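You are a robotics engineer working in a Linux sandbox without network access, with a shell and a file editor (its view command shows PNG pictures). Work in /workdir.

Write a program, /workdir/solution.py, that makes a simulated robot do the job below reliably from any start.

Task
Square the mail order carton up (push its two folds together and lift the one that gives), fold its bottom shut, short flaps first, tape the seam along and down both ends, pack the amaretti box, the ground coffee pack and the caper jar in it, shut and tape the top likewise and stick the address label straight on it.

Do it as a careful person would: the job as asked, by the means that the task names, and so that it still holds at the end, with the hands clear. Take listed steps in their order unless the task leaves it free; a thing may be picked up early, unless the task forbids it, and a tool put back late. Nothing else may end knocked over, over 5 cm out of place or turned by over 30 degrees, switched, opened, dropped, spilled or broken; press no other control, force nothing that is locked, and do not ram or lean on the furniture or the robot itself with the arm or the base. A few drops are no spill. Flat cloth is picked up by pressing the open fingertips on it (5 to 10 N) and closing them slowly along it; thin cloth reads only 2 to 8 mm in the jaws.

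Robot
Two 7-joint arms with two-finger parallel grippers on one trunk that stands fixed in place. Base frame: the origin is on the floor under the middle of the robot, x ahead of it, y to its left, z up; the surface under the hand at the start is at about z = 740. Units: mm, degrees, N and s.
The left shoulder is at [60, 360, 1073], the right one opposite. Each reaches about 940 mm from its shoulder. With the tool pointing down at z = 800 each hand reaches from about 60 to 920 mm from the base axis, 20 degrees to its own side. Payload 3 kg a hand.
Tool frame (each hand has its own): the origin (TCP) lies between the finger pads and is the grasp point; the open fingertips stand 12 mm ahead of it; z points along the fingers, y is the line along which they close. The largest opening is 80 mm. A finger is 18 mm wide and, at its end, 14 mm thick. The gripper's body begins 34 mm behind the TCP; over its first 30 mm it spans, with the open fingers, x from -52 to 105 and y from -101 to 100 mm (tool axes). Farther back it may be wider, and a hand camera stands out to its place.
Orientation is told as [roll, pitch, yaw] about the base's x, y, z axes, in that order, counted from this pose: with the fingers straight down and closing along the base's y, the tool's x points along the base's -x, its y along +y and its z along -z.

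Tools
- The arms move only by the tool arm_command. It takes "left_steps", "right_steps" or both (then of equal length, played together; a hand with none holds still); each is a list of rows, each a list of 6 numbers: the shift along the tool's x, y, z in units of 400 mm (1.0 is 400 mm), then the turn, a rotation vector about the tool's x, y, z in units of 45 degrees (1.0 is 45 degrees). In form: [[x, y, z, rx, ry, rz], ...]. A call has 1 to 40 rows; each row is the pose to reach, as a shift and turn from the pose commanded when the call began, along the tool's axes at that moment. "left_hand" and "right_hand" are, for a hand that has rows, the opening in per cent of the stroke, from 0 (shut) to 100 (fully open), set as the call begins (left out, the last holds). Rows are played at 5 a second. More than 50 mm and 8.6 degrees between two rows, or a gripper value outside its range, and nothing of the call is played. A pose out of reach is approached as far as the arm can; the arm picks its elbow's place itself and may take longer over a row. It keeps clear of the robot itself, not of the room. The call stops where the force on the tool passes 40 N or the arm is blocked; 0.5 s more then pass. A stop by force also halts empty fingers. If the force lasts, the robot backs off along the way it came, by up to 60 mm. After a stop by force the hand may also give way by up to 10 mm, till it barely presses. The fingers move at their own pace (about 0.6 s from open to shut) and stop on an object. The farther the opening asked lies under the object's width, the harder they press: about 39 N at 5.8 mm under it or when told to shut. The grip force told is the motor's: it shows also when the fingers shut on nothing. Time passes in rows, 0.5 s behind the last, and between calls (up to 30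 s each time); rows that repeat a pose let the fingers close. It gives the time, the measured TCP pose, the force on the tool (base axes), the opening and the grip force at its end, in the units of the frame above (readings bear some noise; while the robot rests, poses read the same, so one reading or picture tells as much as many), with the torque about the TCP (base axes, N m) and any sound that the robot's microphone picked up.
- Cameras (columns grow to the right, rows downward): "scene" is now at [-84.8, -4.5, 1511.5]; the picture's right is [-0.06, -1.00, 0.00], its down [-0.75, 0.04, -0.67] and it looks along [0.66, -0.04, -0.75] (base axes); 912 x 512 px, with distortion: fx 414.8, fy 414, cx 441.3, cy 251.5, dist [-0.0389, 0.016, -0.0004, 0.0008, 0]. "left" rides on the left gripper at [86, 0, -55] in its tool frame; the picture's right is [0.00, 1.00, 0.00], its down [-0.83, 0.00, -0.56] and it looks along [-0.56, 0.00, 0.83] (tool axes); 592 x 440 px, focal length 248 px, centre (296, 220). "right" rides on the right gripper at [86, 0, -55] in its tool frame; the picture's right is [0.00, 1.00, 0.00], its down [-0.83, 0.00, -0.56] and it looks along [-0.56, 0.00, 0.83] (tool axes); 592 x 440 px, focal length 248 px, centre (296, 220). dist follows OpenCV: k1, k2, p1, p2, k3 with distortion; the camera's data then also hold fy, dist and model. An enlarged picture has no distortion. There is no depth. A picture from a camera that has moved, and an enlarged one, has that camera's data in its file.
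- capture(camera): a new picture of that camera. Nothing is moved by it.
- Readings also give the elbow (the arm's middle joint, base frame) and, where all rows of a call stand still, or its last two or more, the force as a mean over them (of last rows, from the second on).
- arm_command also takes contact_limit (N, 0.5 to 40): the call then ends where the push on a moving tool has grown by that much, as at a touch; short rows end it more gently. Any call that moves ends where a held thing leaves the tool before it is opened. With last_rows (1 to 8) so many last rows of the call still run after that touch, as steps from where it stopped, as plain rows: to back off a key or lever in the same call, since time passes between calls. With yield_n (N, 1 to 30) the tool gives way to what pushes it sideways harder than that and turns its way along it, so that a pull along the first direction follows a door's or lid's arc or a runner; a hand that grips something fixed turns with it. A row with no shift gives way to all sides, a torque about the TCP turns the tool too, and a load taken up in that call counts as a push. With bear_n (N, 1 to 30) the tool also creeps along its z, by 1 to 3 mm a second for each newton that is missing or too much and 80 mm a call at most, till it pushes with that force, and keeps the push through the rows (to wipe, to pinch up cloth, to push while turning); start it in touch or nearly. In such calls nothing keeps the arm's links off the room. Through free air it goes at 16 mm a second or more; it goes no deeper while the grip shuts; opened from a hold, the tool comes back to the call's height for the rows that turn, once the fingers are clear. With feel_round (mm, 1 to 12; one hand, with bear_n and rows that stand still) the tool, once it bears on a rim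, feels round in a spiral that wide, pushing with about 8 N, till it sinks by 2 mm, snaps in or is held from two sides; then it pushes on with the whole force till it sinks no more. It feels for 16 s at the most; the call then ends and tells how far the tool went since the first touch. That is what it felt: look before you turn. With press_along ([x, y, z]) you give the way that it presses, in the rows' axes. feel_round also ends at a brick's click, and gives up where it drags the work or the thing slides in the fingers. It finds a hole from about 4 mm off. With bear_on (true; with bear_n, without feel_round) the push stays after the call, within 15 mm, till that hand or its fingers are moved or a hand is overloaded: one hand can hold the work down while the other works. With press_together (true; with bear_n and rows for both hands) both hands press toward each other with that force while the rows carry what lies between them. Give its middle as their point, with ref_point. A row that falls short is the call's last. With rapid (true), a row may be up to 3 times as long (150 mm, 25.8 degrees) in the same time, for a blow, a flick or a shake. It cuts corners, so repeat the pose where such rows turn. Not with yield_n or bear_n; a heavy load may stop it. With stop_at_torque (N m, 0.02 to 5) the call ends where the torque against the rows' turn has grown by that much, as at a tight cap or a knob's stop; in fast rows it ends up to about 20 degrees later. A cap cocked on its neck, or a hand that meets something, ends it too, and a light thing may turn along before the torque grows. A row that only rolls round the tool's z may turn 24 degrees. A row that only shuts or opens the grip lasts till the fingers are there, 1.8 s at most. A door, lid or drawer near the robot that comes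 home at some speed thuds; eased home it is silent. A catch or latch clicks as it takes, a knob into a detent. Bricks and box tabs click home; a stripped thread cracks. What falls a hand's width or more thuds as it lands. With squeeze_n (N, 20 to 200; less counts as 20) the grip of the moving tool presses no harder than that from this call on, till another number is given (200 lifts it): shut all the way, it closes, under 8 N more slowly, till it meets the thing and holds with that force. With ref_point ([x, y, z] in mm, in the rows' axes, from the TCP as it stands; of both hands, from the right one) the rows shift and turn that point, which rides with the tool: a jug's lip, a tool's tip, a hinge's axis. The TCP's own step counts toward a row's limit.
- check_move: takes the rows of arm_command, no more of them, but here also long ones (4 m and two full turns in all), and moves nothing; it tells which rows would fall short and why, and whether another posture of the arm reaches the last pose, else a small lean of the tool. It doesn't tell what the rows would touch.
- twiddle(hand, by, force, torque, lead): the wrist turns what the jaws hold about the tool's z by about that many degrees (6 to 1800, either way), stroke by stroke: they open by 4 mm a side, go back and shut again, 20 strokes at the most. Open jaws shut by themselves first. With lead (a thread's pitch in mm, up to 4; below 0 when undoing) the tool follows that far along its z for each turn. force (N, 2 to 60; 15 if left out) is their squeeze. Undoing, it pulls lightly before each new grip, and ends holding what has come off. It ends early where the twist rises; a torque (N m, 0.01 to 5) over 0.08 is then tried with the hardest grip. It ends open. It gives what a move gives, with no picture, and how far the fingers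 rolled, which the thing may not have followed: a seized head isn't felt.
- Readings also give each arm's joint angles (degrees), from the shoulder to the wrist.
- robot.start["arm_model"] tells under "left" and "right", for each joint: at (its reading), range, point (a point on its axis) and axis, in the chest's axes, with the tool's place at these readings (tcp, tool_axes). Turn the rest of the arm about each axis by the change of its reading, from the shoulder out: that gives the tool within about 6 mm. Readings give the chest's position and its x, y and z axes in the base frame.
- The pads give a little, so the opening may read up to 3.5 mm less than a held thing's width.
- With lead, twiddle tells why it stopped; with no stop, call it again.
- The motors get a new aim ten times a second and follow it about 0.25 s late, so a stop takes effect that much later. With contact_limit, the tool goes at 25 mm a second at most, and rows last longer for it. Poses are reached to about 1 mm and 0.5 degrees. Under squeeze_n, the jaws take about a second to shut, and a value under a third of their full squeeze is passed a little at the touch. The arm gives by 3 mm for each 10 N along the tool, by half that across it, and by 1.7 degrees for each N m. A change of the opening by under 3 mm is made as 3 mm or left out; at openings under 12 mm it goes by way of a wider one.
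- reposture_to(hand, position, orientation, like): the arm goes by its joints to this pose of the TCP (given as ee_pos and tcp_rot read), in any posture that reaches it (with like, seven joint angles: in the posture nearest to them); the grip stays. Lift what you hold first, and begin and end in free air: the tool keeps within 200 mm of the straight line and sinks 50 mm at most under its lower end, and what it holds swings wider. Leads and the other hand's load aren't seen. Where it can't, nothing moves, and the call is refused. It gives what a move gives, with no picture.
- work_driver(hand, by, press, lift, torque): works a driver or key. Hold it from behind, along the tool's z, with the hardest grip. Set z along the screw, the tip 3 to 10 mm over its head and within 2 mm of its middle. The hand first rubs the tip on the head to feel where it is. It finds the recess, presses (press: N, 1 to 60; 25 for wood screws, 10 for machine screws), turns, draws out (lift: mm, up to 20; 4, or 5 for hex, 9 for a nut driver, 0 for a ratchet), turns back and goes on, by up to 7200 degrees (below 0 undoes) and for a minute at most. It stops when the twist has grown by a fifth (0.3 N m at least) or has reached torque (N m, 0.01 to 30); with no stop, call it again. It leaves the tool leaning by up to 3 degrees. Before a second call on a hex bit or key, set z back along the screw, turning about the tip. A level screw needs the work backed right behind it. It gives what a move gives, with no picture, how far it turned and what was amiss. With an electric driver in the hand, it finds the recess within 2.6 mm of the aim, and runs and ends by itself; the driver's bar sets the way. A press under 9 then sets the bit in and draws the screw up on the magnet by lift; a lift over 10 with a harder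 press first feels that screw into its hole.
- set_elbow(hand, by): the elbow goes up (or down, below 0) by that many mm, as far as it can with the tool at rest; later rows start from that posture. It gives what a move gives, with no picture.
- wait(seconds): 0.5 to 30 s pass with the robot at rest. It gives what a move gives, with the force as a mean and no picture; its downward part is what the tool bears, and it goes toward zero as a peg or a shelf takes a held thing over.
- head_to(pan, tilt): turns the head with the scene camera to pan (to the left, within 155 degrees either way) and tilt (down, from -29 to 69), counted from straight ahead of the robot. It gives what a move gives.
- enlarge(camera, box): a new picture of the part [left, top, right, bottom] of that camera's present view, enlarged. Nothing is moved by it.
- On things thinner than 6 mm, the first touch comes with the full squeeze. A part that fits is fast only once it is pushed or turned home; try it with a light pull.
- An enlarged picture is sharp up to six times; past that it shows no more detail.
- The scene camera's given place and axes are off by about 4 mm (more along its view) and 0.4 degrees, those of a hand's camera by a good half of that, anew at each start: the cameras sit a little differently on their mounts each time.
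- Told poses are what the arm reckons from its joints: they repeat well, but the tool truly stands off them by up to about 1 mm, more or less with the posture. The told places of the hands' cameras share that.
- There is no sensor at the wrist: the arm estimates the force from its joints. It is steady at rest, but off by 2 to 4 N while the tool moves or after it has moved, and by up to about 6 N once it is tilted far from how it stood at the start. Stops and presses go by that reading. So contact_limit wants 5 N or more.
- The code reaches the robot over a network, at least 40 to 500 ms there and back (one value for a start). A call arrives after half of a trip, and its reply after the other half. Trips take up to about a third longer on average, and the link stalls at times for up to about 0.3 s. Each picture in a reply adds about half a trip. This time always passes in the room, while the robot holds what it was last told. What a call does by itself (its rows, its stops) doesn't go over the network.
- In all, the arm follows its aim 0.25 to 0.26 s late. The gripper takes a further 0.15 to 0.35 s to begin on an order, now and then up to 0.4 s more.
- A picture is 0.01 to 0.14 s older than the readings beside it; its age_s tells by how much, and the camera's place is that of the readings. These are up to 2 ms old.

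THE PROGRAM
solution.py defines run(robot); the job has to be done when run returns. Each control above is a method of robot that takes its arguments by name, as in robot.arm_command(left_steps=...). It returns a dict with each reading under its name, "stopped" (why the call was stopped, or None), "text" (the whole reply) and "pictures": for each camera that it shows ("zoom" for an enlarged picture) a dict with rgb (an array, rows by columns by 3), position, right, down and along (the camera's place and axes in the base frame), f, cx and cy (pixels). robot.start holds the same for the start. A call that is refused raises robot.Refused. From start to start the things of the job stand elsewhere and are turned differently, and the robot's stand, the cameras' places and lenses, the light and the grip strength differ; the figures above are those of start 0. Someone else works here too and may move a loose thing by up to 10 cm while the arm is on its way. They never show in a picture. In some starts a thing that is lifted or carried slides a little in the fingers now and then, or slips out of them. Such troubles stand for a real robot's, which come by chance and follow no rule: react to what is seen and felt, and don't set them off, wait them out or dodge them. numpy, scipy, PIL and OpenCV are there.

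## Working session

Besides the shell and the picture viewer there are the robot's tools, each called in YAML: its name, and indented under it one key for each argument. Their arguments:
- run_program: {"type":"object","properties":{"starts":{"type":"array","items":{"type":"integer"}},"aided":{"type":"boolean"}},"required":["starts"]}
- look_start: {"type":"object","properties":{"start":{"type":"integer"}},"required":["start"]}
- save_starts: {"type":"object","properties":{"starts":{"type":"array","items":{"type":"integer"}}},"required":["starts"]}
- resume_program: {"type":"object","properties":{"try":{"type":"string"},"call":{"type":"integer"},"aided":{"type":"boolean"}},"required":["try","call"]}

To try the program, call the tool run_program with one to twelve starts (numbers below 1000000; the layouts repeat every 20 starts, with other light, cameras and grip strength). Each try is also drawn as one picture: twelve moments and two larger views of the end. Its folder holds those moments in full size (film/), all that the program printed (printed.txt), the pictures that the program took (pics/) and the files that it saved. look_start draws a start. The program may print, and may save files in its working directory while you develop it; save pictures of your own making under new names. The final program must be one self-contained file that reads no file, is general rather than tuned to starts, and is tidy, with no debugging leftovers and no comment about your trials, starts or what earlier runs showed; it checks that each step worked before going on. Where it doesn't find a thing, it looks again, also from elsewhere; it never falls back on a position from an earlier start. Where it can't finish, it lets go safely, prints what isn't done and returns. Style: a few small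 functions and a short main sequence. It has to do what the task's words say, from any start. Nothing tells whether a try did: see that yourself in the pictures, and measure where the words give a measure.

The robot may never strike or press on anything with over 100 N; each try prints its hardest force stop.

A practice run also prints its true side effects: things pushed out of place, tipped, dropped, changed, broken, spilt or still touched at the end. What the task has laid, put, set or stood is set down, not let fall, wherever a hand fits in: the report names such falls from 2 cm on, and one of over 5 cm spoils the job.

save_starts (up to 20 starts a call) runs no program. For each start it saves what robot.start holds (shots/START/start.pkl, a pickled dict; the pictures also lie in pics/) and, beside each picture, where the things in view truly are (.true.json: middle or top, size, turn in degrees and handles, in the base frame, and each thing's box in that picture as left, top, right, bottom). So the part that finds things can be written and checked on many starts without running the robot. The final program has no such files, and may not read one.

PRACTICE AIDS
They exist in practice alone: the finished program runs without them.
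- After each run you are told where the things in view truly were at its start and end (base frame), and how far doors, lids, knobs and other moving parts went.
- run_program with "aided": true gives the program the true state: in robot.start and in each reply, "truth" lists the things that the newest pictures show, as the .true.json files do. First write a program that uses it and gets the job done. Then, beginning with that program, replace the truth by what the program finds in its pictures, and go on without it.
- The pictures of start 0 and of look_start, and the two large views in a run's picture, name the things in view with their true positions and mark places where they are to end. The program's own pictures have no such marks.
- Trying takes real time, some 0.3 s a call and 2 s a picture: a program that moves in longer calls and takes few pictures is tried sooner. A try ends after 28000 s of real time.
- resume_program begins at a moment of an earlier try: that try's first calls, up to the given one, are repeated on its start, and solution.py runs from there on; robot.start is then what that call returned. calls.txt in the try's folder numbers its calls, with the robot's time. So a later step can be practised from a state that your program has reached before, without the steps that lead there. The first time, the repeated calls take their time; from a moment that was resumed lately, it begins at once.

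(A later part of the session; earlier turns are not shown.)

```bash
cd /workdir && cat src/c_motion.py src/d_plan.py
```

```text
# ---------------------------------------------------------------- motion

HOME = {LEFT: (np.array([450, 420, 1100]), DOWN), RIGHT: (np.array([450, -560, 1100]), DOWN)}
EASY_POSTURE = [0, -20, 0, 135, 0, 65, 10]  # joint angles with the elbow up
MID_YAW = {LEFT: -65, RIGHT: 55}  # the middle of each wrist's range


def coordinates(hand, pose):
    """A pose as position, lean and yaw; going straight between these keeps the wrist in its range."""
    position, axes = pose
    hinge = np.cross(-Z, axes[:, 2])
    lean = hinge / max(np.linalg.norm(hinge), 1e-9) * np.degrees(np.arccos(np.clip(-axes[2, 2], -1, 1)))
    return np.r_[position, lean, wrap(rotvec(turn(lean, -1) @ axes @ DOWN)[2], 360, MID_YAW[hand])]


class Robot:
    """The robot's controls, in terms of tool poses (position, axes) in the base frame."""

    def __init__(self, controls):
        self.controls, self.state = controls, controls.start
        self.aim = {hand: self.pose(hand) for hand in SIDE}
        self.camera_error = {hand: np.zeros(3) for hand in SIDE}  # in tool axes

    def call(self, control, **arguments):
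        try:
            self.state = {**self.state, **getattr(self.controls, control)(**arguments)}
        except self.controls.Refused as refusal:
            raise Trouble(f"{control} was refused: {refusal}") from refusal

    def read(self, hand, reading):
        return np.array(self.state[f"{hand}_{reading}"], float)

    def pose(self, hand):
        turned = Rotation.from_euler("xyz", self.read(hand, "tcp_rot"), degrees=True).as_matrix()
        return self.read(hand, "ee_pos"), turned @ DOWN

    def force(self, hand):
        self.call("wait", seconds=0.5)
        return self.read(hand, "ft_force")

    def holds(self, hand):
        return self.read(hand, "finger_force") > 2 and self.read(hand, "opening") > 15

    def picture(self, camera):
        picture = Picture(self.controls.capture(camera=camera)["pictures"][camera], camera in SIDE)
        if camera in SIDE:
            picture.origin -= self.aim[camera][1] @ self.camera_error[camera]
        return picture

    def steps(self, hand, poses):
        position, axes = self.aim[hand]
        return {hand + "_steps": [np.r_[(p - position) @ axes / 400, rotvec(axes.T @ a) / 45].tolist() for p, a in poses]}

    def reaches(self, hand, *poses):
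        return "fall short" not in self.controls.check_move(**self.steps(hand, poses))["text"]

    def play(self, paths, step=45, grip=None, **options):
        """Takes the hands through their poses together, in rows of that step. Tells if a touch ended it."""
        legs = np.array([[coordinates(hand, pose) for pose in (self.aim[hand], *path)] for hand, path in paths.items()])
        rows = []
        for start, end in zip(legs.swapaxes(0, 1), legs.swapaxes(0, 1)[1:]):
            swing = distance(start[:, 3:6], end[:, 3:6]) + abs(start[:, 6] - end[:, 6])
            count = max(distance(start[:, :3], end[:, :3]).max() / step, swing.max() / np.clip(step / 2, 3, 8), 0.5)
            rows += list(np.linspace(start, end, int(np.ceil(count)) + 1)[1:])
        if grip is not None:
            options.update({hand + "_hand": min(grip / 0.8, 100) for hand in paths})
        for first in range(0, len(rows), 40):
            for index, hand in enumerate(paths):
                poses = [(row[index, :3], turn(row[index, 3:6], 1) @ turn(Z, row[index, 6]) @ DOWN)
                         for row in rows[first:first + 40]]
                options.update(self.steps(hand, poses))
                self.aim[hand] = poses[-1]
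            self.call("arm_command", **options)
            short = max(self.settle(hand) for hand in paths)
            if self.state["stopped"]:
                require("contact_limit" in options, f"the arm was stopped: {self.state['stopped']}")
                return True
            if short > 15 and "bear_n" not in options:
                raise OutOfReach("a pose is out of reach")
        return False

    def settle(self, hand):
        """Takes the reached pose for the aim where the arm fell short of it, and tells by how much."""
        position, axes = self.pose(hand)
        shift, swing = distance(position, self.aim[hand][0]), np.linalg.norm(rotvec(axes.T @ self.aim[hand][1]))
        force, torque = (np.linalg.norm(self.read(hand, "ft_" + load)) for load in ("force", "torque"))
        if self.state["stopped"] or shift > 2.5 + 0.35 * force or swing > 2 + 2 * torque:
            self.aim[hand] = position, axes
            return shift + swing
        return 0

    def move(self, hand, *poses, **options):
        return self.play({hand: poses}, **options)

    def shift(self, hand, by, **options):
        return self.move(hand, offset(self.aim[hand], by), **options)

    def both(self, pose_of, *waypoints, **options):
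        return self.play({hand: [pose_of(hand, *point) for point in waypoints] for hand in SIDE}, **options)

    def grip(self, opening, *hands, **options):
        """Sets the opening and tells the narrowest one reached."""
        self.play({hand: [self.aim[hand]] * 8 for hand in hands}, grip=opening, **options)
        return min(self.read(hand, "opening") for hand in hands)

    def rest(self, *hands):
        """Lifts the hands and takes them aside. An arm that falls short, or ends twisted, goes by its joints."""
        lifted = {hand: offset(self.aim[hand], max(0, 1060 - self.aim[hand][0][2]) * Z) for hand in hands}
        with suppress(OutOfReach):
            self.play({hand: [lifted[hand], HOME[hand]] for hand in hands})
        for hand in hands:
            if distance(self.aim[hand][0], HOME[hand][0]) > 10 or max(abs(self.read(hand, "joint angles")[[2, 4]])) > 30:
                self.call("reposture_to", hand=hand, position=HOME[hand][0].tolist(), orientation=[0, 0, 0], like=EASY_POSTURE)
                self.aim[hand] = self.pose(hand)

    def let_go(self):
        """Opens both hands a little, draws them back along their fingers and takes them aside."""
        for hand in SIDE:
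            with suppress(Trouble):
                self.grip(self.read(hand, "opening") + 12, hand)
                self.move(hand, offset(self.aim[hand], 15 * Z, -45 * Z), step=10)
        for hand in SIDE:
            with suppress(Trouble):
                self.rest(hand)


def from_side(place, hand, along, out, up, lean):
    """The pose with the fingertips that far out on the hand's own side, spread lengthwise, leaning in from there."""
    side = SIDE[hand]
    return offset(place.pose(along, side * out, up, yaw=-90 * side, roll=-lean * side), tool=-TIP * Z)


# ---------------------------------------------------------------- where things are, and where to work

SHOULDER = {LEFT: (60, 360), RIGHT: (60, -360)}
REACH = 775  # from the shoulder, with the fingers down
CARRY = 230  # the TCP's height over the table with goods in the hand


@dataclass
class Bench:
    """What is known of the table and the things on it."""
    front: float
    left: float
    leaflet: np.ndarray
    carton: Place
    gun: Place
    label: Place
    goods: dict
    spot: Place = None  # where the carton is closed
    dropped_gun: Place = None  # where the gun slipped out of the hand
    upright: bool = False  # its bottom is no longer up

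    @property
    def rim(self):
        """The height of the upper flaps' creases."""
        return WALL if self.upright else FLAP + WALL

    def feeder_points(self):
        return self.label.world(np.r_[patch((-42, 85), (-60, 60)), patch((-57, -42), (-38, 38))])

    def gun_points(self):
        parts = disc(54, [0], 36, 10), patch((-153, -22), (-28, -6)), patch((90, 153), (-62, -15))
        return self.gun.world(np.concatenate(parts))

    def low_points(self, without):
        """The feeder and the other goods."""
        others = [good_points(name, place) for name, place in self.goods.items() if name != without]
        return np.concatenate([self.feeder_points(), *others])


def good_points(name, place):
    length, width, _ = GOODS[name][1]
    if name == "caper jar":
        return place.world(disc(width / 2, [0]))
    return place.world(patch((-length / 2, length / 2), (-width / 2, width / 2)))


def spare_reach(hand, place, along=0, across=0):
    return REACH - distance(place.world((along, across, 0))[:2], SHOULDER[hand])


def within_reach(hand, place, up):
    """The place itself, or the nearest one that the hand can get over at that height."""
    way, limit = place.xy - SHOULDER[hand], np.sqrt((REACH - 56) ** 2 - (up - 100) ** 2) + 75
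    return Place(*(SHOULDER[hand] + way * min(1, limit / np.linalg.norm(way))), place.yaw)


def search(finder, what, robot, hand, near, up):
    """Finds a thing with a hand's camera: from over where it should be, then from round about."""
    for along, across in ((0, 0), (-90, 0), (0, 110), (0, -110), (60, 0)):
        with suppress(OutOfReach):
            robot.move(hand, within_reach(hand, near.moved(along, across), up).pose(0, 0, up))
            if (found := finder(robot.picture(hand))) is not None:
                return found
    raise Trouble(f"the {what} is not to be seen")


def within(place, radius):
    return lambda other: distance(other.xy, place.xy) < radius


def sight_flat_carton(robot, near, yaw=0):
    def finder(picture):
        return find_flat_carton(picture, within(near, 200))
    return search(finder, "flat carton", robot, RIGHT, Place(near.x, near.y, yaw).moved(-10), 370)


def calibrate(robot, near):
    """Sights the flat carton from opposite sides: half the difference is the error of the right hand's camera."""
    first = sight_flat_carton(robot, near)
    second = sight_flat_carton(robot, first, yaw=180)
    error = np.r_[first.xy - second.xy, 0] / 2
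    require(np.linalg.norm(error) < 10, "the flat carton has been moved")
    robot.camera_error[RIGHT] += error @ DOWN
    return Place(*(first.xy - error[:2]), first.yaw)


def sight_shape(robot, bench, shape, guesses, up):
    """Fits shape(*angles) to the carton from that high over it. Keeps its place and gives the angles."""
    def finder(picture):
        fits = [picture.fit(picture.carton_mask(bench.upright), shape, bench.carton, angles, step=16) for angles in guesses]
        place, fitted, match = max(fits, key=lambda fit: fit[2])
        return (place, fitted) if match > 0.76 else None
    viewpoint = Place(*bench.carton.xy, wrap(bench.carton.yaw, 90)).moved(-55)
    bench.carton, fitted = search(finder, "carton", robot, RIGHT, viewpoint, up)
    return fitted


def sight_carton(robot, bench, shear=90, short=0, long=0):
    """Measures the standing carton, starting from these angles of its walls and upper flaps."""
    def shape(*angles):
        return carton_shape(*angles, bench.upright)
    return sight_shape(robot, bench, shape, [(shear, short, long)], bench.rim + 285)


def survey(robot):
    """Looks the table over with the head's camera, whose aim is checked by a hand's."""
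    for pan, tilt in ((-10, 48), (-20, 42), (5, 42)):
        robot.rest(LEFT, RIGHT)
        robot.call("head_to", pan=pan, tilt=tilt)
        picture = robot.picture("scene")
        front, left, _ = find_table(picture)

        def on_table(place):
            return front < place.x < front + 620 and -1000 < place.y < left

        rough = find_flat_carton(picture, on_table)
        if rough is None:
            continue
        carton = calibrate(robot, rough)
        rays = [place.world(8 * Z) - picture.origin for place in (rough, carton)]
        error = np.cross(*rays) / np.prod(np.linalg.norm(rays, axis=1))
        picture.axes = picture.axes @ Rotation.from_rotvec(error).as_matrix().T
        goods = {name: find_good(picture, name, lambda place: on_table(place) and place.y > carton.y) for name in GOODS}
        gun = find_gun(picture, lambda place: on_table(place) and place.y < carton.y)
        label = find_label(picture, on_table)
        if None not in (gun, label, *goods.values()):
            return Bench(*find_table(picture), carton, gun, label, goods)
    raise Trouble("not all the things of the job are to be seen")


def askew(spot):
    """The spot turned as far as the arms allow: the tape gun needs that at the near end while the bottom is up."""
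    return Place(spot.x, spot.y, min(24, 25 + (spot.x + spot.y - 350) / 15, 25 - (spot.x - 550) / 6))


def choose_spot(bench):
    """A place for the carton with room round it, that both arms and the tape gun can work."""
    feeder, gun = bench.feeder_points(), bench.gun_points()

    def merit(spot):
        wrist = distance(askew(spot).world((-390, -195, 0))[:2], SHOULDER[RIGHT])  # as it tapes the near end
        room = min(spare_reach(LEFT, spot, 53, 15), spare_reach(LEFT, spot, 0, -43), (wrist - 210) / 3,
                   max(spare_reach(LEFT, spot, 189) + 60, spare_reach(RIGHT, askew(spot), 189) + 35),
                   spot.x - bench.front - 90,
                   gap(bench.leaflet, spot, (-165, 165), (-120, 120)),
                   gap(feeder, spot, (-115, 115), (-215, 215)), gap(feeder, spot, (0, 190), (-40, 40)),
                   gap(gun, spot, (-100, 100), (-190, 190)))
        return min(room, 12) - 0.04 * distance(spot.xy, (555, -170))

    places = (Place(x, y) for x in range(480, 660, 5) for y in range(-260, -40, 5))
    return max((place.moved(yaw=min(15, askew(place).yaw)) for place in places), key=merit)


def opening_zones(start, flat):
    """The rectangles that the flat carton slides through, and that the hands need at its folds."""
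    slide = [(place, (-188, 188), (-134, 134)) for place in between(start, flat, 5)[1:]]
    hands = [(flat, sorted((side * 185, side * out)), (-half, half))
             for side in (1, -1) for out, half in ((245, 103), (322, 15))]
    return slide + hands


def choose_flat_place(bench, tolerance):
    """Where the flat carton has room to be opened and stood up; its own place if that is nearly as good."""
    start = bench.carton
    fixed = np.concatenate([bench.feeder_points(), bench.gun_points(), bench.leaflet])

    def merit(flat):
        wrist = flat.world((0, 376, 0))  # as the left hand takes the carton by its bottom flap
        room = min(spare_reach(LEFT, flat, 205) + 20, spare_reach(LEFT, flat) + 75, spare_reach(LEFT, flat, 0, 111) + 20,
                   flat.x - bench.front - 80, wrist[0] - 155, 3 * (35 - abs(flat.yaw - 87)))
        if room > -10:
            room = min(room, *(gap(fixed, *zone) for zone in opening_zones(start, flat)))
        return min(room, 25) - 0.01 * distance(flat.xy, (570, -215)) - 0.1 * abs(flat.yaw - 90)

    places = (Place(x, y, yaw) for x in range(510, 680, 15) for y in range(-345, -60, 15) for yaw in range(60, 116, 5))
    best = max(places, key=merit)
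    return start if merit(start) > min(merit(best) - tolerance, 10) else best


def grasp_room(bench, name, grasp, boxed):
    """The room for a hand at this grasp; boxed: with the open carton at its spot."""
    half = GOODS[name][1][1] / 2 + 33
    room = gap(bench.low_points(name), grasp, (-9, 9), (-half, half))
    if boxed:
        carton = bench.spot.world(patch((-118, 118), (-143, 143)))
        room = min(room, gap(carton, grasp, (-20, 20), (-101, 101)), gap(carton, grasp, (-110, 54), (-16, 16)))
    return room


def choose_grasp(bench, name, hand, boxed=False):
    """The best place for the hand over one of the goods, and the room it has."""
    place, is_round, boxed = bench.goods[name], name == "caper jar", boxed or bench.upright
    yaws = [yaw for yaw in place.yaw + np.arange(-360, 361, 15 if is_round else 180) if -200 < SIDE[hand] * yaw < 45]
    shifts = [0] if boxed or is_round else range(-36, 37, 6)
    best = max((Place(*place.moved(shift).xy, yaw) for shift in shifts for yaw in yaws),
               key=lambda grasp: min(grasp_room(bench, name, grasp, boxed), 15)
               - 0.15 * distance(grasp.xy, place.xy) - 0.01 * abs(SIDE[hand] * grasp.yaw + 45))
    return best, grasp_room(bench, name, best, boxed)


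def choose_hand(place):
    return LEFT if spare_reach(LEFT, place) > min(spare_reach(RIGHT, place), -5) else RIGHT


def choose_parking(bench, name, hand, zones):
    """A free place for one of the goods, out of these zones."""
    others = bench.low_points(name)

    def merit(place):
        own = good_points(name, place)
        room = min(spare_reach(LEFT, place) - 40, spare_reach(hand, place) + 15,
                   place.x - bench.front - 60, bench.left - place.y - 60,
                   grasp_room(bench, name, place, True), gap(others, place, (-70, 70), (-70, 70)),
                   gap(bench.leaflet, place, (-130, 130), (-130, 130)), *(gap(own, *zone) for zone in zones))
        return min(room, 25) - 0.02 * distance(place.xy, bench.goods[name].xy)

    return max((Place(x, y, yaw) for x in range(400, 800, 30) for y in range(40, 420, 30) for yaw in (0, -90)), key=merit)
```

```bash
cd /workdir && cat src/e_steps.py | head -420
```

```text
# ---------------------------------------------------------------- the goods

def sight_good(robot, bench, name, hand):
    def finder(picture):
        return find_good(picture, name, within(bench.goods[name], 260))
    bench.goods[name] = search(finder, name, robot, hand, Place(*bench.goods[name].xy, -20 * SIDE[hand]), CARRY + 20)


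def pick_good(robot, bench, name, hand):
    """Takes one of the goods by its top. Gives the grasp and the TCP's height in it."""
    _, width, height = GOODS[name][1]
    grasp, _ = choose_grasp(bench, name, hand)
    robot.move(hand, within_reach(hand, grasp, CARRY).pose(0, 0, CARRY), grasp.pose(0, 0, height + 80), grip=width + 16)
    seen = find_good(robot.picture(hand), name, within(bench.goods[name], 20))
    require(seen is not None, f"the {name} has been moved")
    bench.goods[name] = seen
    grasp, _ = choose_grasp(bench, name, hand)
    over_feeder = gap(bench.feeder_points(), grasp, (-20, 20), (-101, 101)) < 8
    up = max(height + TIP - 16, 46 * over_feeder)
    robot.move(hand, grasp.pose(0, 0, height + 45))
    require(not robot.move(hand, grasp.pose(0, 0, up), step=5, contact_limit=10), f"something is in the way of the {name}")
    robot.grip(GOODS[name][2], hand, squeeze_n=20)
    require(robot.holds(hand), f"the fingers missed the {name}")
    return grasp, up


def set_down(robot, hand, place, up):
    robot.move(hand, place.pose(0, 0, up + 15), step=30)
    robot.move(hand, place.pose(0, 0, up), step=4, contact_limit=8)
    robot.grip(robot.read(hand, "opening") + 12, hand)
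    robot.shift(hand, 70 * Z, step=12)


@contextmanager
def carrying(robot, bench, name, hand, high):
    """Lifts one of the goods that high. After a trouble it is put back, or looked for under the hand if it slipped out."""
    grasp, up = pick_good(robot, bench, name, hand)
    lifted = within_reach(hand, grasp, high).pose(0, 0, high)
    try:
        robot.move(hand, grasp.pose(0, 0, up + 30), step=10)
        robot.move(hand, lifted, step=30)
        yield grasp, up
    except Trouble:
        if robot.holds(hand):
            robot.move(hand, offset(robot.aim[hand], (TABLE + high - robot.aim[hand][0][2]) * Z), lifted, step=20)
            set_down(robot, hand, grasp, up)
        else:
            bench.goods[name] = Place(*robot.aim[hand][0][:2])
        raise


def park_good(robot, bench, name, zones):
    hand, high = choose_hand(bench.goods[name]), CARRY if bench.upright else 140
    sight_good(robot, bench, name, hand)
    place = choose_parking(bench, name, hand, zones)
    with carrying(robot, bench, name, hand, high) as (grasp, up):
        there = Place(place.x, place.y, SIDE[hand] * place.yaw).moved(-grasp.local(bench.goods[name].world(0 * Z))[0])
        robot.move(hand, within_reach(hand, there, high).pose(0, 0, high), step=30)
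        set_down(robot, hand, there, up)
    bench.goods[name] = Place(place.x, place.y, wrap(place.yaw, 180))
    robot.rest(hand)


def make_room(robot, bench):
    """Puts aside those goods that the carton would meet, and slides the flat carton to where it can be opened."""
    def in_the_way(name):
        points = good_points(name, bench.goods[name])
        room = choose_grasp(bench, name, LEFT, boxed=True)[1], spare_reach(LEFT, bench.goods[name])
        return min(*room, *(gap(points, *zone) for zone in zones)) < 6

    bench.spot = choose_spot(bench)
    unmoved = list(GOODS)
    for tolerance in range(1, 12):
        bench.carton = sight_flat_carton(robot, bench.carton)
        flat = choose_flat_place(bench, tolerance)
        zones = opening_zones(bench.carton, flat) + [(bench.carton, (-188, 188), (-134, 134))]
        zones += [(place, (-190, 190), (-125, 125)) for place in between(flat, Place(*bench.spot.xy, 90), 4)]
        if waiting := list(filter(in_the_way, unmoved)):
            name = max(waiting, key=lambda name: choose_grasp(bench, name, LEFT)[1])
            robot.rest(RIGHT)
            attempt(park_good, robot, bench, name, zones)
            unmoved.remove(name)
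        elif flat == bench.carton:
            return
        else:
            slide_flat_carton(robot, bench.carton, flat.moved(yaw=0.15 * (flat.yaw - bench.carton.yaw)))
            bench.carton = flat
    raise Trouble("the flat carton won't slide")


# ---------------------------------------------------------------- setting the carton up

def slide_flat_carton(robot, start, end):
    """Presses on the carton and moves it in small loops, in which it follows the fingers' turn."""
    robot.move(RIGHT, start.pose(-20, 0, 150), start.pose(-20, 0, 40), grip=78)
    robot.move(RIGHT, start.pose(-20, 0, 10), step=3, contact_limit=6)
    up = robot.aim[RIGHT][0][2] - TABLE
    loops = [place.pose(-20 + 8 * sin(45 * k), 8 - 8 * cos(45 * k), up) for k, place in enumerate(between(start, end, 33))]
    robot.move(RIGHT, *loops[:1] * 5, *loops, step=20, bear_n=10)
    robot.shift(RIGHT, 80 * Z, step=20)


def sight_lying_carton(robot, bench):
    """Tells how far the carton's walls are up."""
    return sight_shape(robot, bench, lying_shape, ([2], [20], [35]), 360)[0]


def push_folds_together(robot, bench):
    """Pushes the two folds together and lifts the right one, till the walls stand."""
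    catch = 6.3  # the height at which the right fingertips' edge gets between the two layers

    def at_fold(hand, out, angle, up=0):
        if hand == LEFT:
            lean = np.interp(angle, (35, 50), (10, 24))
            return from_side(frame, hand, 0, out, 0.7 + 9 * sin(lean) + up, lean)
        return from_side(frame, hand, 0, out - 152 * (cos(2) - cos(angle)), catch + 152 * (sin(angle) - sin(2)) + up, 10)

    for _ in range(6):
        bench.carton = sight_flat_carton(robot, bench.carton)
        frame = bench.carton.moved(yaw=-90)
        robot.both(at_fold, (204, 2, 300), (204, 2, 75), grip=60)
        robot.both(at_fold, (204, 2, 18), step=12)
        robot.both(at_fold, (204, 2), (190, 2), (190, 9), (184, 9), step=2.5)
        robot.both(at_fold, (184, 12), (186, 16), (190, 25), (192, 35), step=6)
        push = (robot.force(LEFT) - robot.read(RIGHT, "ft_force")) @ frame.axes[:, 1] / 2
        if 3 < push < 17:
            break
        robot.both(at_fold, (190, 20), (190, 4), (204, 4), step=6)
        robot.both(at_fold, (215, 4, 300))
        robot.rest(LEFT)
        catch += 0.9 if push > 9 else -0.9
    else:
        raise Trouble("the carton's fold does not give")
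    robot.both(at_fold, *[(192, angle) for angle in range(38, 83, 4)], step=11)
    robot.shift(RIGHT, frame.axes @ (0, -12, 12), step=4)
    robot.shift(RIGHT, frame.axes @ (0, -80, 30), step=8)
    robot.shift(LEFT, frame.axes @ (0, 20, 100), step=20)
    robot.rest(LEFT)


def open_carton(robot, bench):
    if sight_lying_carton(robot, bench) < 18:
        push_folds_together(robot, bench)
    require(sight_lying_carton(robot, bench) > 18, "the carton fell flat again")


def stand_carton_up(robot, bench):
    """Lifts the carton by its upper bottom flap and stands it at the spot, bottom up."""
    shear = sight_lying_carton(robot, bench)
    lying, standing = bench.carton, Place(*bench.spot.xy, 90)
    up = 2 * WIDTH * sin(shear) + 6
    robot.rest(RIGHT)

    def pinch(place, across, up, lean):
        return place.pose(-5, across, up, yaw=180, roll=-lean)

    robot.move(LEFT, pinch(lying, 140, 260, 25), pinch(lying, 171, up + 54, 55), grip=48)
    robot.move(LEFT, pinch(lying, 159, up + 9, 55), pinch(lying, 117, up, 55), step=12)
    require(robot.grip(0, LEFT, squeeze_n=200) > 1, "the fingers missed the flap")
    back = -WIDTH * sin(shear)
    over = within_reach(LEFT, lying, 268)
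    robot.move(LEFT, pinch(lying, 111, up + 74, 45), pinch(over, 0, 268, 0), pinch(standing, back, 268, 0), step=12)
    robot.move(LEFT, pinch(standing, back, 249, 0), step=4)
    robot.grip(30, LEFT)
    robot.shift(LEFT, 60 * Z, step=15)
    robot.rest(LEFT)
    bench.carton = standing
    sight_carton(robot, bench, 28)


def square_carton(robot, bench):
    """Shears the carton past square by its short flaps and back, so that it stays square."""
    start, _, _ = sight_carton(robot, bench, 28)
    first = bench.carton
    inset = 15 * cos(start)  # towards the blunt corners, where a finger has room
    aside = np.clip(19 - 41 * sin(start) / cos(start), 3, 9)  # sets the inner fingers midway between the flaps

    def pinch(hand, shear, up, aside=0):
        place = Place(first.x, first.y, first.yaw - (shear - start) / 7)
        flap = place.moved(SIDE[hand] * (LENGTH - 1), 0, shear + 180)
        return flap.pose(SIDE[hand] * inset, SIDE[hand] * aside, up)

    robot.both(pinch, (start, 320, aside), grip=24)
    robot.both(pinch, (start, 285, aside), step=20)
    require(not robot.both(pinch, (start, 243, aside), step=5, contact_limit=8), "a finger met the edge of a flap")
    robot.both(pinch, (start, 243), grip=0)
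    require(robot.grip(0, LEFT, RIGHT, squeeze_n=200) > 1, "the fingers missed a short flap")
    robot.both(pinch, *[(shear, 255) for shear in (*np.linspace(start, 140, 20), *np.linspace(135, 90, 9))], step=10)
    robot.both(pinch, (90, 245), step=4)
    robot.grip(30, LEFT, RIGHT)
    robot.both(pinch, (90, 320), step=20)
    robot.rest(LEFT)
    bench.carton = first.moved(yaw=(start - 90) / 7)
    require(sight_carton(robot, bench)[0] > 76, "the carton did not stay square")


def turn_carton_to_spot(robot, bench):
    """Takes the carton by its near long flap and sets it on the spot, its seam pointing at the robot."""
    shear, _, _ = sight_carton(robot, bench)
    robot.rest(RIGHT)
    spring_back = WIDTH * (cos(80) - cos(shear))  # of its walls, once it hangs
    spot = askew(bench.spot)
    there = spot.moved(spring_back, yaw=2 - 2 * left_hands_end(spot))  # folding the short flaps turns it back

    def pinch(place, up):
        return place.pose(WIDTH * cos(shear), WIDTH * sin(shear), up, yaw=180)

    robot.move(LEFT, pinch(bench.carton, 320), grip=30)
    robot.move(LEFT, pinch(bench.carton, 245), step=10)
    require(robot.grip(0, LEFT) > 1, "the fingers missed the long flap")
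    robot.move(LEFT, pinch(bench.carton, 263), pinch(there, 263), step=8)
    robot.move(LEFT, pinch(there, 247), step=4)
    robot.grip(30, LEFT)
    robot.shift(LEFT, 60 * Z, step=15)
    robot.rest(LEFT)
    bench.carton = spot
    sight_carton(robot, bench, 80)
    require(distance(bench.carton.xy, spot.xy) < 15 and abs(bench.carton.yaw - there.yaw) < 6, "the carton is off its spot")


# ---------------------------------------------------------------- flaps

def left_hands_end(box):
    """1 if the left hand reaches the carton's far end, else -1."""
    return 1 if spare_reach(LEFT, box, 189) > -55 else -1


def stroke_short_flaps(robot, bench, deep):
    """Each hand's inner finger strokes one short flap in; deep: far enough for it to stay below level."""
    box = bench.carton

    def stroke(hand, end, up, out=3):
        return from_side(box, hand, left_hands_end(box) * SIDE[hand] * (end + 54), out, bench.rim - 4 + up, 18)

    robot.both(stroke, (100, 130, 120), (130, 105), grip=80)
    robot.both(stroke, (130, 42), step=20)
    inside = [(68, -3), (72, -28), (80, -37), (92, -37)] if deep else [(64, -12)]
    robot.both(stroke, (90, 46), (70, 31), (62, 10), *inside, step=6)
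    robot.both(stroke, *[(70, -33), (66, -18)] * deep, (64, 30), step=8)
    robot.both(stroke, (90, 110), (90, 130, 150), step=25)


def on_long_flap(box, hand, rim, fold):
    """The pose that holds that side's long flap folded in so far, pushing from outside."""
    radius, clear = np.clip(56 - fold / 4, 45, 56), 2 + 9 * abs(cos(40 + fold))
    out, up = WIDTH - radius * sin(fold) + clear * cos(fold), radius * cos(fold) + clear * sin(fold)
    return from_side(box, hand, 0, out, rim + up, 40)


def release_long_flaps(robot, bench):
    box, rim = bench.carton, bench.rim
    robot.both(lambda hand, fold: on_long_flap(box, hand, rim, fold), *[(fold,) for fold in range(80, 19, -10)], step=12)
    robot.both(lambda hand: from_side(box, hand, 0, 130, rim + 120, 40), (), step=20)
    robot.rest(LEFT)
    require(sight_carton(robot, bench, short=90, long=40)[2] > 25, "the long flaps sprang back")


def fold_short_bottom_flaps(robot, bench):
    sight_carton(robot, bench, 80)
    stroke_short_flaps(robot, bench, deep=True)
    robot.rest(LEFT)
    shear, short, _ = sight_carton(robot, bench, short=95)
    require(short > 75 and abs(shear - 90) < 7, "the short flaps did not stay down")


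def fold_long_bottom_flaps(robot, bench):
    sight_carton(robot, bench, short=95)
    box, rim = bench.carton, bench.rim
    robot.both(lambda hand: from_side(box, hand, 0, 140, rim + 130, 40), (), grip=80)
    robot.both(lambda hand: from_side(box, hand, 0, 100, rim + 58, 40), (), step=25)
    robot.both(lambda hand, fold: on_long_flap(box, hand, rim, fold), *[(fold,) for fold in range(0, 93, 4)], step=6)
    release_long_flaps(robot, bench)


def splay_top(robot, bench):
    """Creases the long top flaps outward, so that a hand can reach into the carton."""
    sight_carton(robot, bench)
    box = bench.carton

    def inside(hand, out, up):
        return from_side(box, hand, 0, out, WALL + up, 25)

    def arc(angle):
        clear = 2 + 9 * abs(cos(angle - 25))
        return WIDTH + 58 * sin(angle) - clear * cos(angle), 58 * cos(angle) + clear * sin(angle)

    robot.both(inside, (170, 150), grip=40)
    robot.both(inside, (130, 130), (52, 100), step=25)
    robot.both(inside, (52, 58), *map(arc, range(0, 106, 5)), step=7)
    robot.both(inside, *map(arc, range(100, 39, -10)), (120, 130), step=15)
    robot.rest(LEFT)
    require(sight_carton(robot, bench, long=-52)[2] < -35, "the long flaps sprang back")


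def fold_top(robot, bench):
    """The left hand's body keeps the short flaps down till the first long flap covers them."""
    sight_carton(robot, bench, long=-52)
    box = bench.carton
    stroke_short_flaps(robot, bench, deep=False)

    def push(hand, *folds):
        robot.move(hand, *[on_long_flap(box, hand, WALL, fold) for fold in folds], step=6)

    def get_under(hand):
        robot.move(hand, from_side(box, hand, 0, 190, 220, 40), from_side(box, hand, 0, 175, 130, 40), step=20, grip=80)

    robot.move(LEFT, box.pose(0, 35, 220, yaw=-90), grip=0)
    robot.move(LEFT, box.pose(0, 35, 130, yaw=-90), step=15)
    robot.move(LEFT, box.pose(0, 35, 74, yaw=-90), step=4)
    get_under(RIGHT)
    push(RIGHT, *range(-70, 41, 5))
    robot.move(LEFT, box.pose(0, 45, 100, yaw=-90), box.pose(0, 55, 220, yaw=-90), step=10)
    push(RIGHT, *range(45, 96, 5))
    get_under(LEFT)
    push(LEFT, *range(-70, 96, 5))
    release_long_flaps(robot, bench)


# ---------------------------------------------------------------- tape

GUN_GRIP = (-40, -16, 29)  # where the handle is held, in the lying gun's coordinates
ROLLER = (181, 34, 0)  # from the roller's axis to there: along the handle, and towards the roll
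HANDLE_END = (294, 34, 0)


def propped(pose):
    """The pose pitched so that the handle's end lies against the hand, and the gun can't swing in the fingers."""
    return pose[0], pose[1] @ turn(Y, -18)


def handy(gun):
    """The gun's place, or the nearest one at which the hand reaches the front of its handle."""
    way = gun.world(GUN_GRIP)[:2] - SHOULDER[RIGHT]
    return Place(*(gun.xy - way * max(0, 1 - 830 / np.linalg.norm(way))), gun.yaw)


def sight_gun(robot, near):
    return search(lambda picture: find_gun(picture, within(near, 350)), "tape gun", robot, RIGHT, near.moved(-40), 280)


def grasp_gun(robot, place):
    grasp = propped(place.pose(*GUN_GRIP))
    robot.move(RIGHT, offset(grasp, 180 * Z), offset(grasp, 60 * Z), grip=52)
    require(not robot.move(RIGHT, grasp, step=5, contact_limit=12), "something is in the way of the tape gun")
    require(abs(robot.grip(0, RIGHT, squeeze_n=200) - 22) < 4, "the fingers missed the tape gun's handle")


def release_gun(robot):
    robot.grip(52, RIGHT)
    robot.shift(RIGHT, 60 * Z, step=15)


def drag_gun(robot, start, end):
    """Slides the gun over the table by the rear of its handle."""
    grasp_gun(robot, start.moved(-85))
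    robot.shift(RIGHT, np.r_[end.xy - start.xy, 0], step=8)
    release_gun(robot)


def take_gun(robot, bench):
    place = sight_gun(robot, bench.dropped_gun or bench.gun)
    if not bench.dropped_gun:
        bench.gun = place
    if handy(place) != place:
        drag_gun(robot, place, handy(place))
        place = sight_gun(robot, handy(place))
    grasp_gun(robot, place)
    handle = place.world(patch((-130, -90), (-20, -12)) + 37 * Z)
    require(robot.picture(RIGHT).shows("red", handle).mean() > 0.5, "the tape gun has been moved")


def return_gun(robot, bench):
    grasp = propped(handy(bench.gun).pose(*GUN_GRIP))
    robot.move(RIGHT, offset(grasp, 250 * Z), offset(grasp, 30 * Z))
    robot.move(RIGHT, grasp, step=4, contact_limit=10)
    release_gun(robot)
    bench.dropped_gun = None
    if handy(bench.gun) != bench.gun:
        drag_gun(robot, handy(bench.gun), bench.gun)
    robot.rest(RIGHT)


@contextmanager
def using_gun(robot, bench):
    """Lifts the tape gun and lays it back, also after a trouble. If it slips out, it is looked for under the hand."""
    take_gun(robot, bench)
    try:
        robot.shift(RIGHT, 60 * Z, step=10)
        robot.shift(RIGHT, 200 * Z, step=25)
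        yield
        return_gun(robot, bench)
    except Trouble:
        if robot.holds(RIGHT):
            robot.shift(RIGHT, (0, -150, 120), step=20)
            return_gun(robot, bench)
        else:
            bench.dropped_gun = Place(*robot.aim[RIGHT][0][:2])
        raise


def hold_long_flaps(robot, bench):
    """The left hand straddles the seam and wipes both long flaps down; the right one looks from the side."""
    box, rim = bench.carton, bench.rim
    robot.move(LEFT, box.pose(-70, 0, rim + 130), box.pose(-70, 0, rim + 85), grip=80)
    robot.move(LEFT, box.pose(-70, 0, rim + 56), step=6)
    for fold in range(50, 91, 10):
        out, up = WIDTH - 60 * sin(fold) + 2 * cos(fold), 60 * cos(fold) + 2 * sin(fold) + TIP - 3 * (fold == 90)
        robot.move(LEFT, box.pose(-70, 0, rim + up), step=4, grip=2 * out)
    robot.move(RIGHT, box.pose(30, -170, rim + 190, yaw=90))
    picture = robot.picture(RIGHT)
    seen, _, match = picture.fit(picture.carton_mask(bench.upright), lambda: carton_shape(90, 90, 90, bench.upright), box)
    require(match > 0.75 and distance(seen.xy, box.xy) < 10, "the long flaps did not go down")


class Roller:
    """Leads the gun's roller round the carton: its places are (along, up from the top, the handle's tilt, across)."""

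    def __init__(self, robot, box, rim):
```

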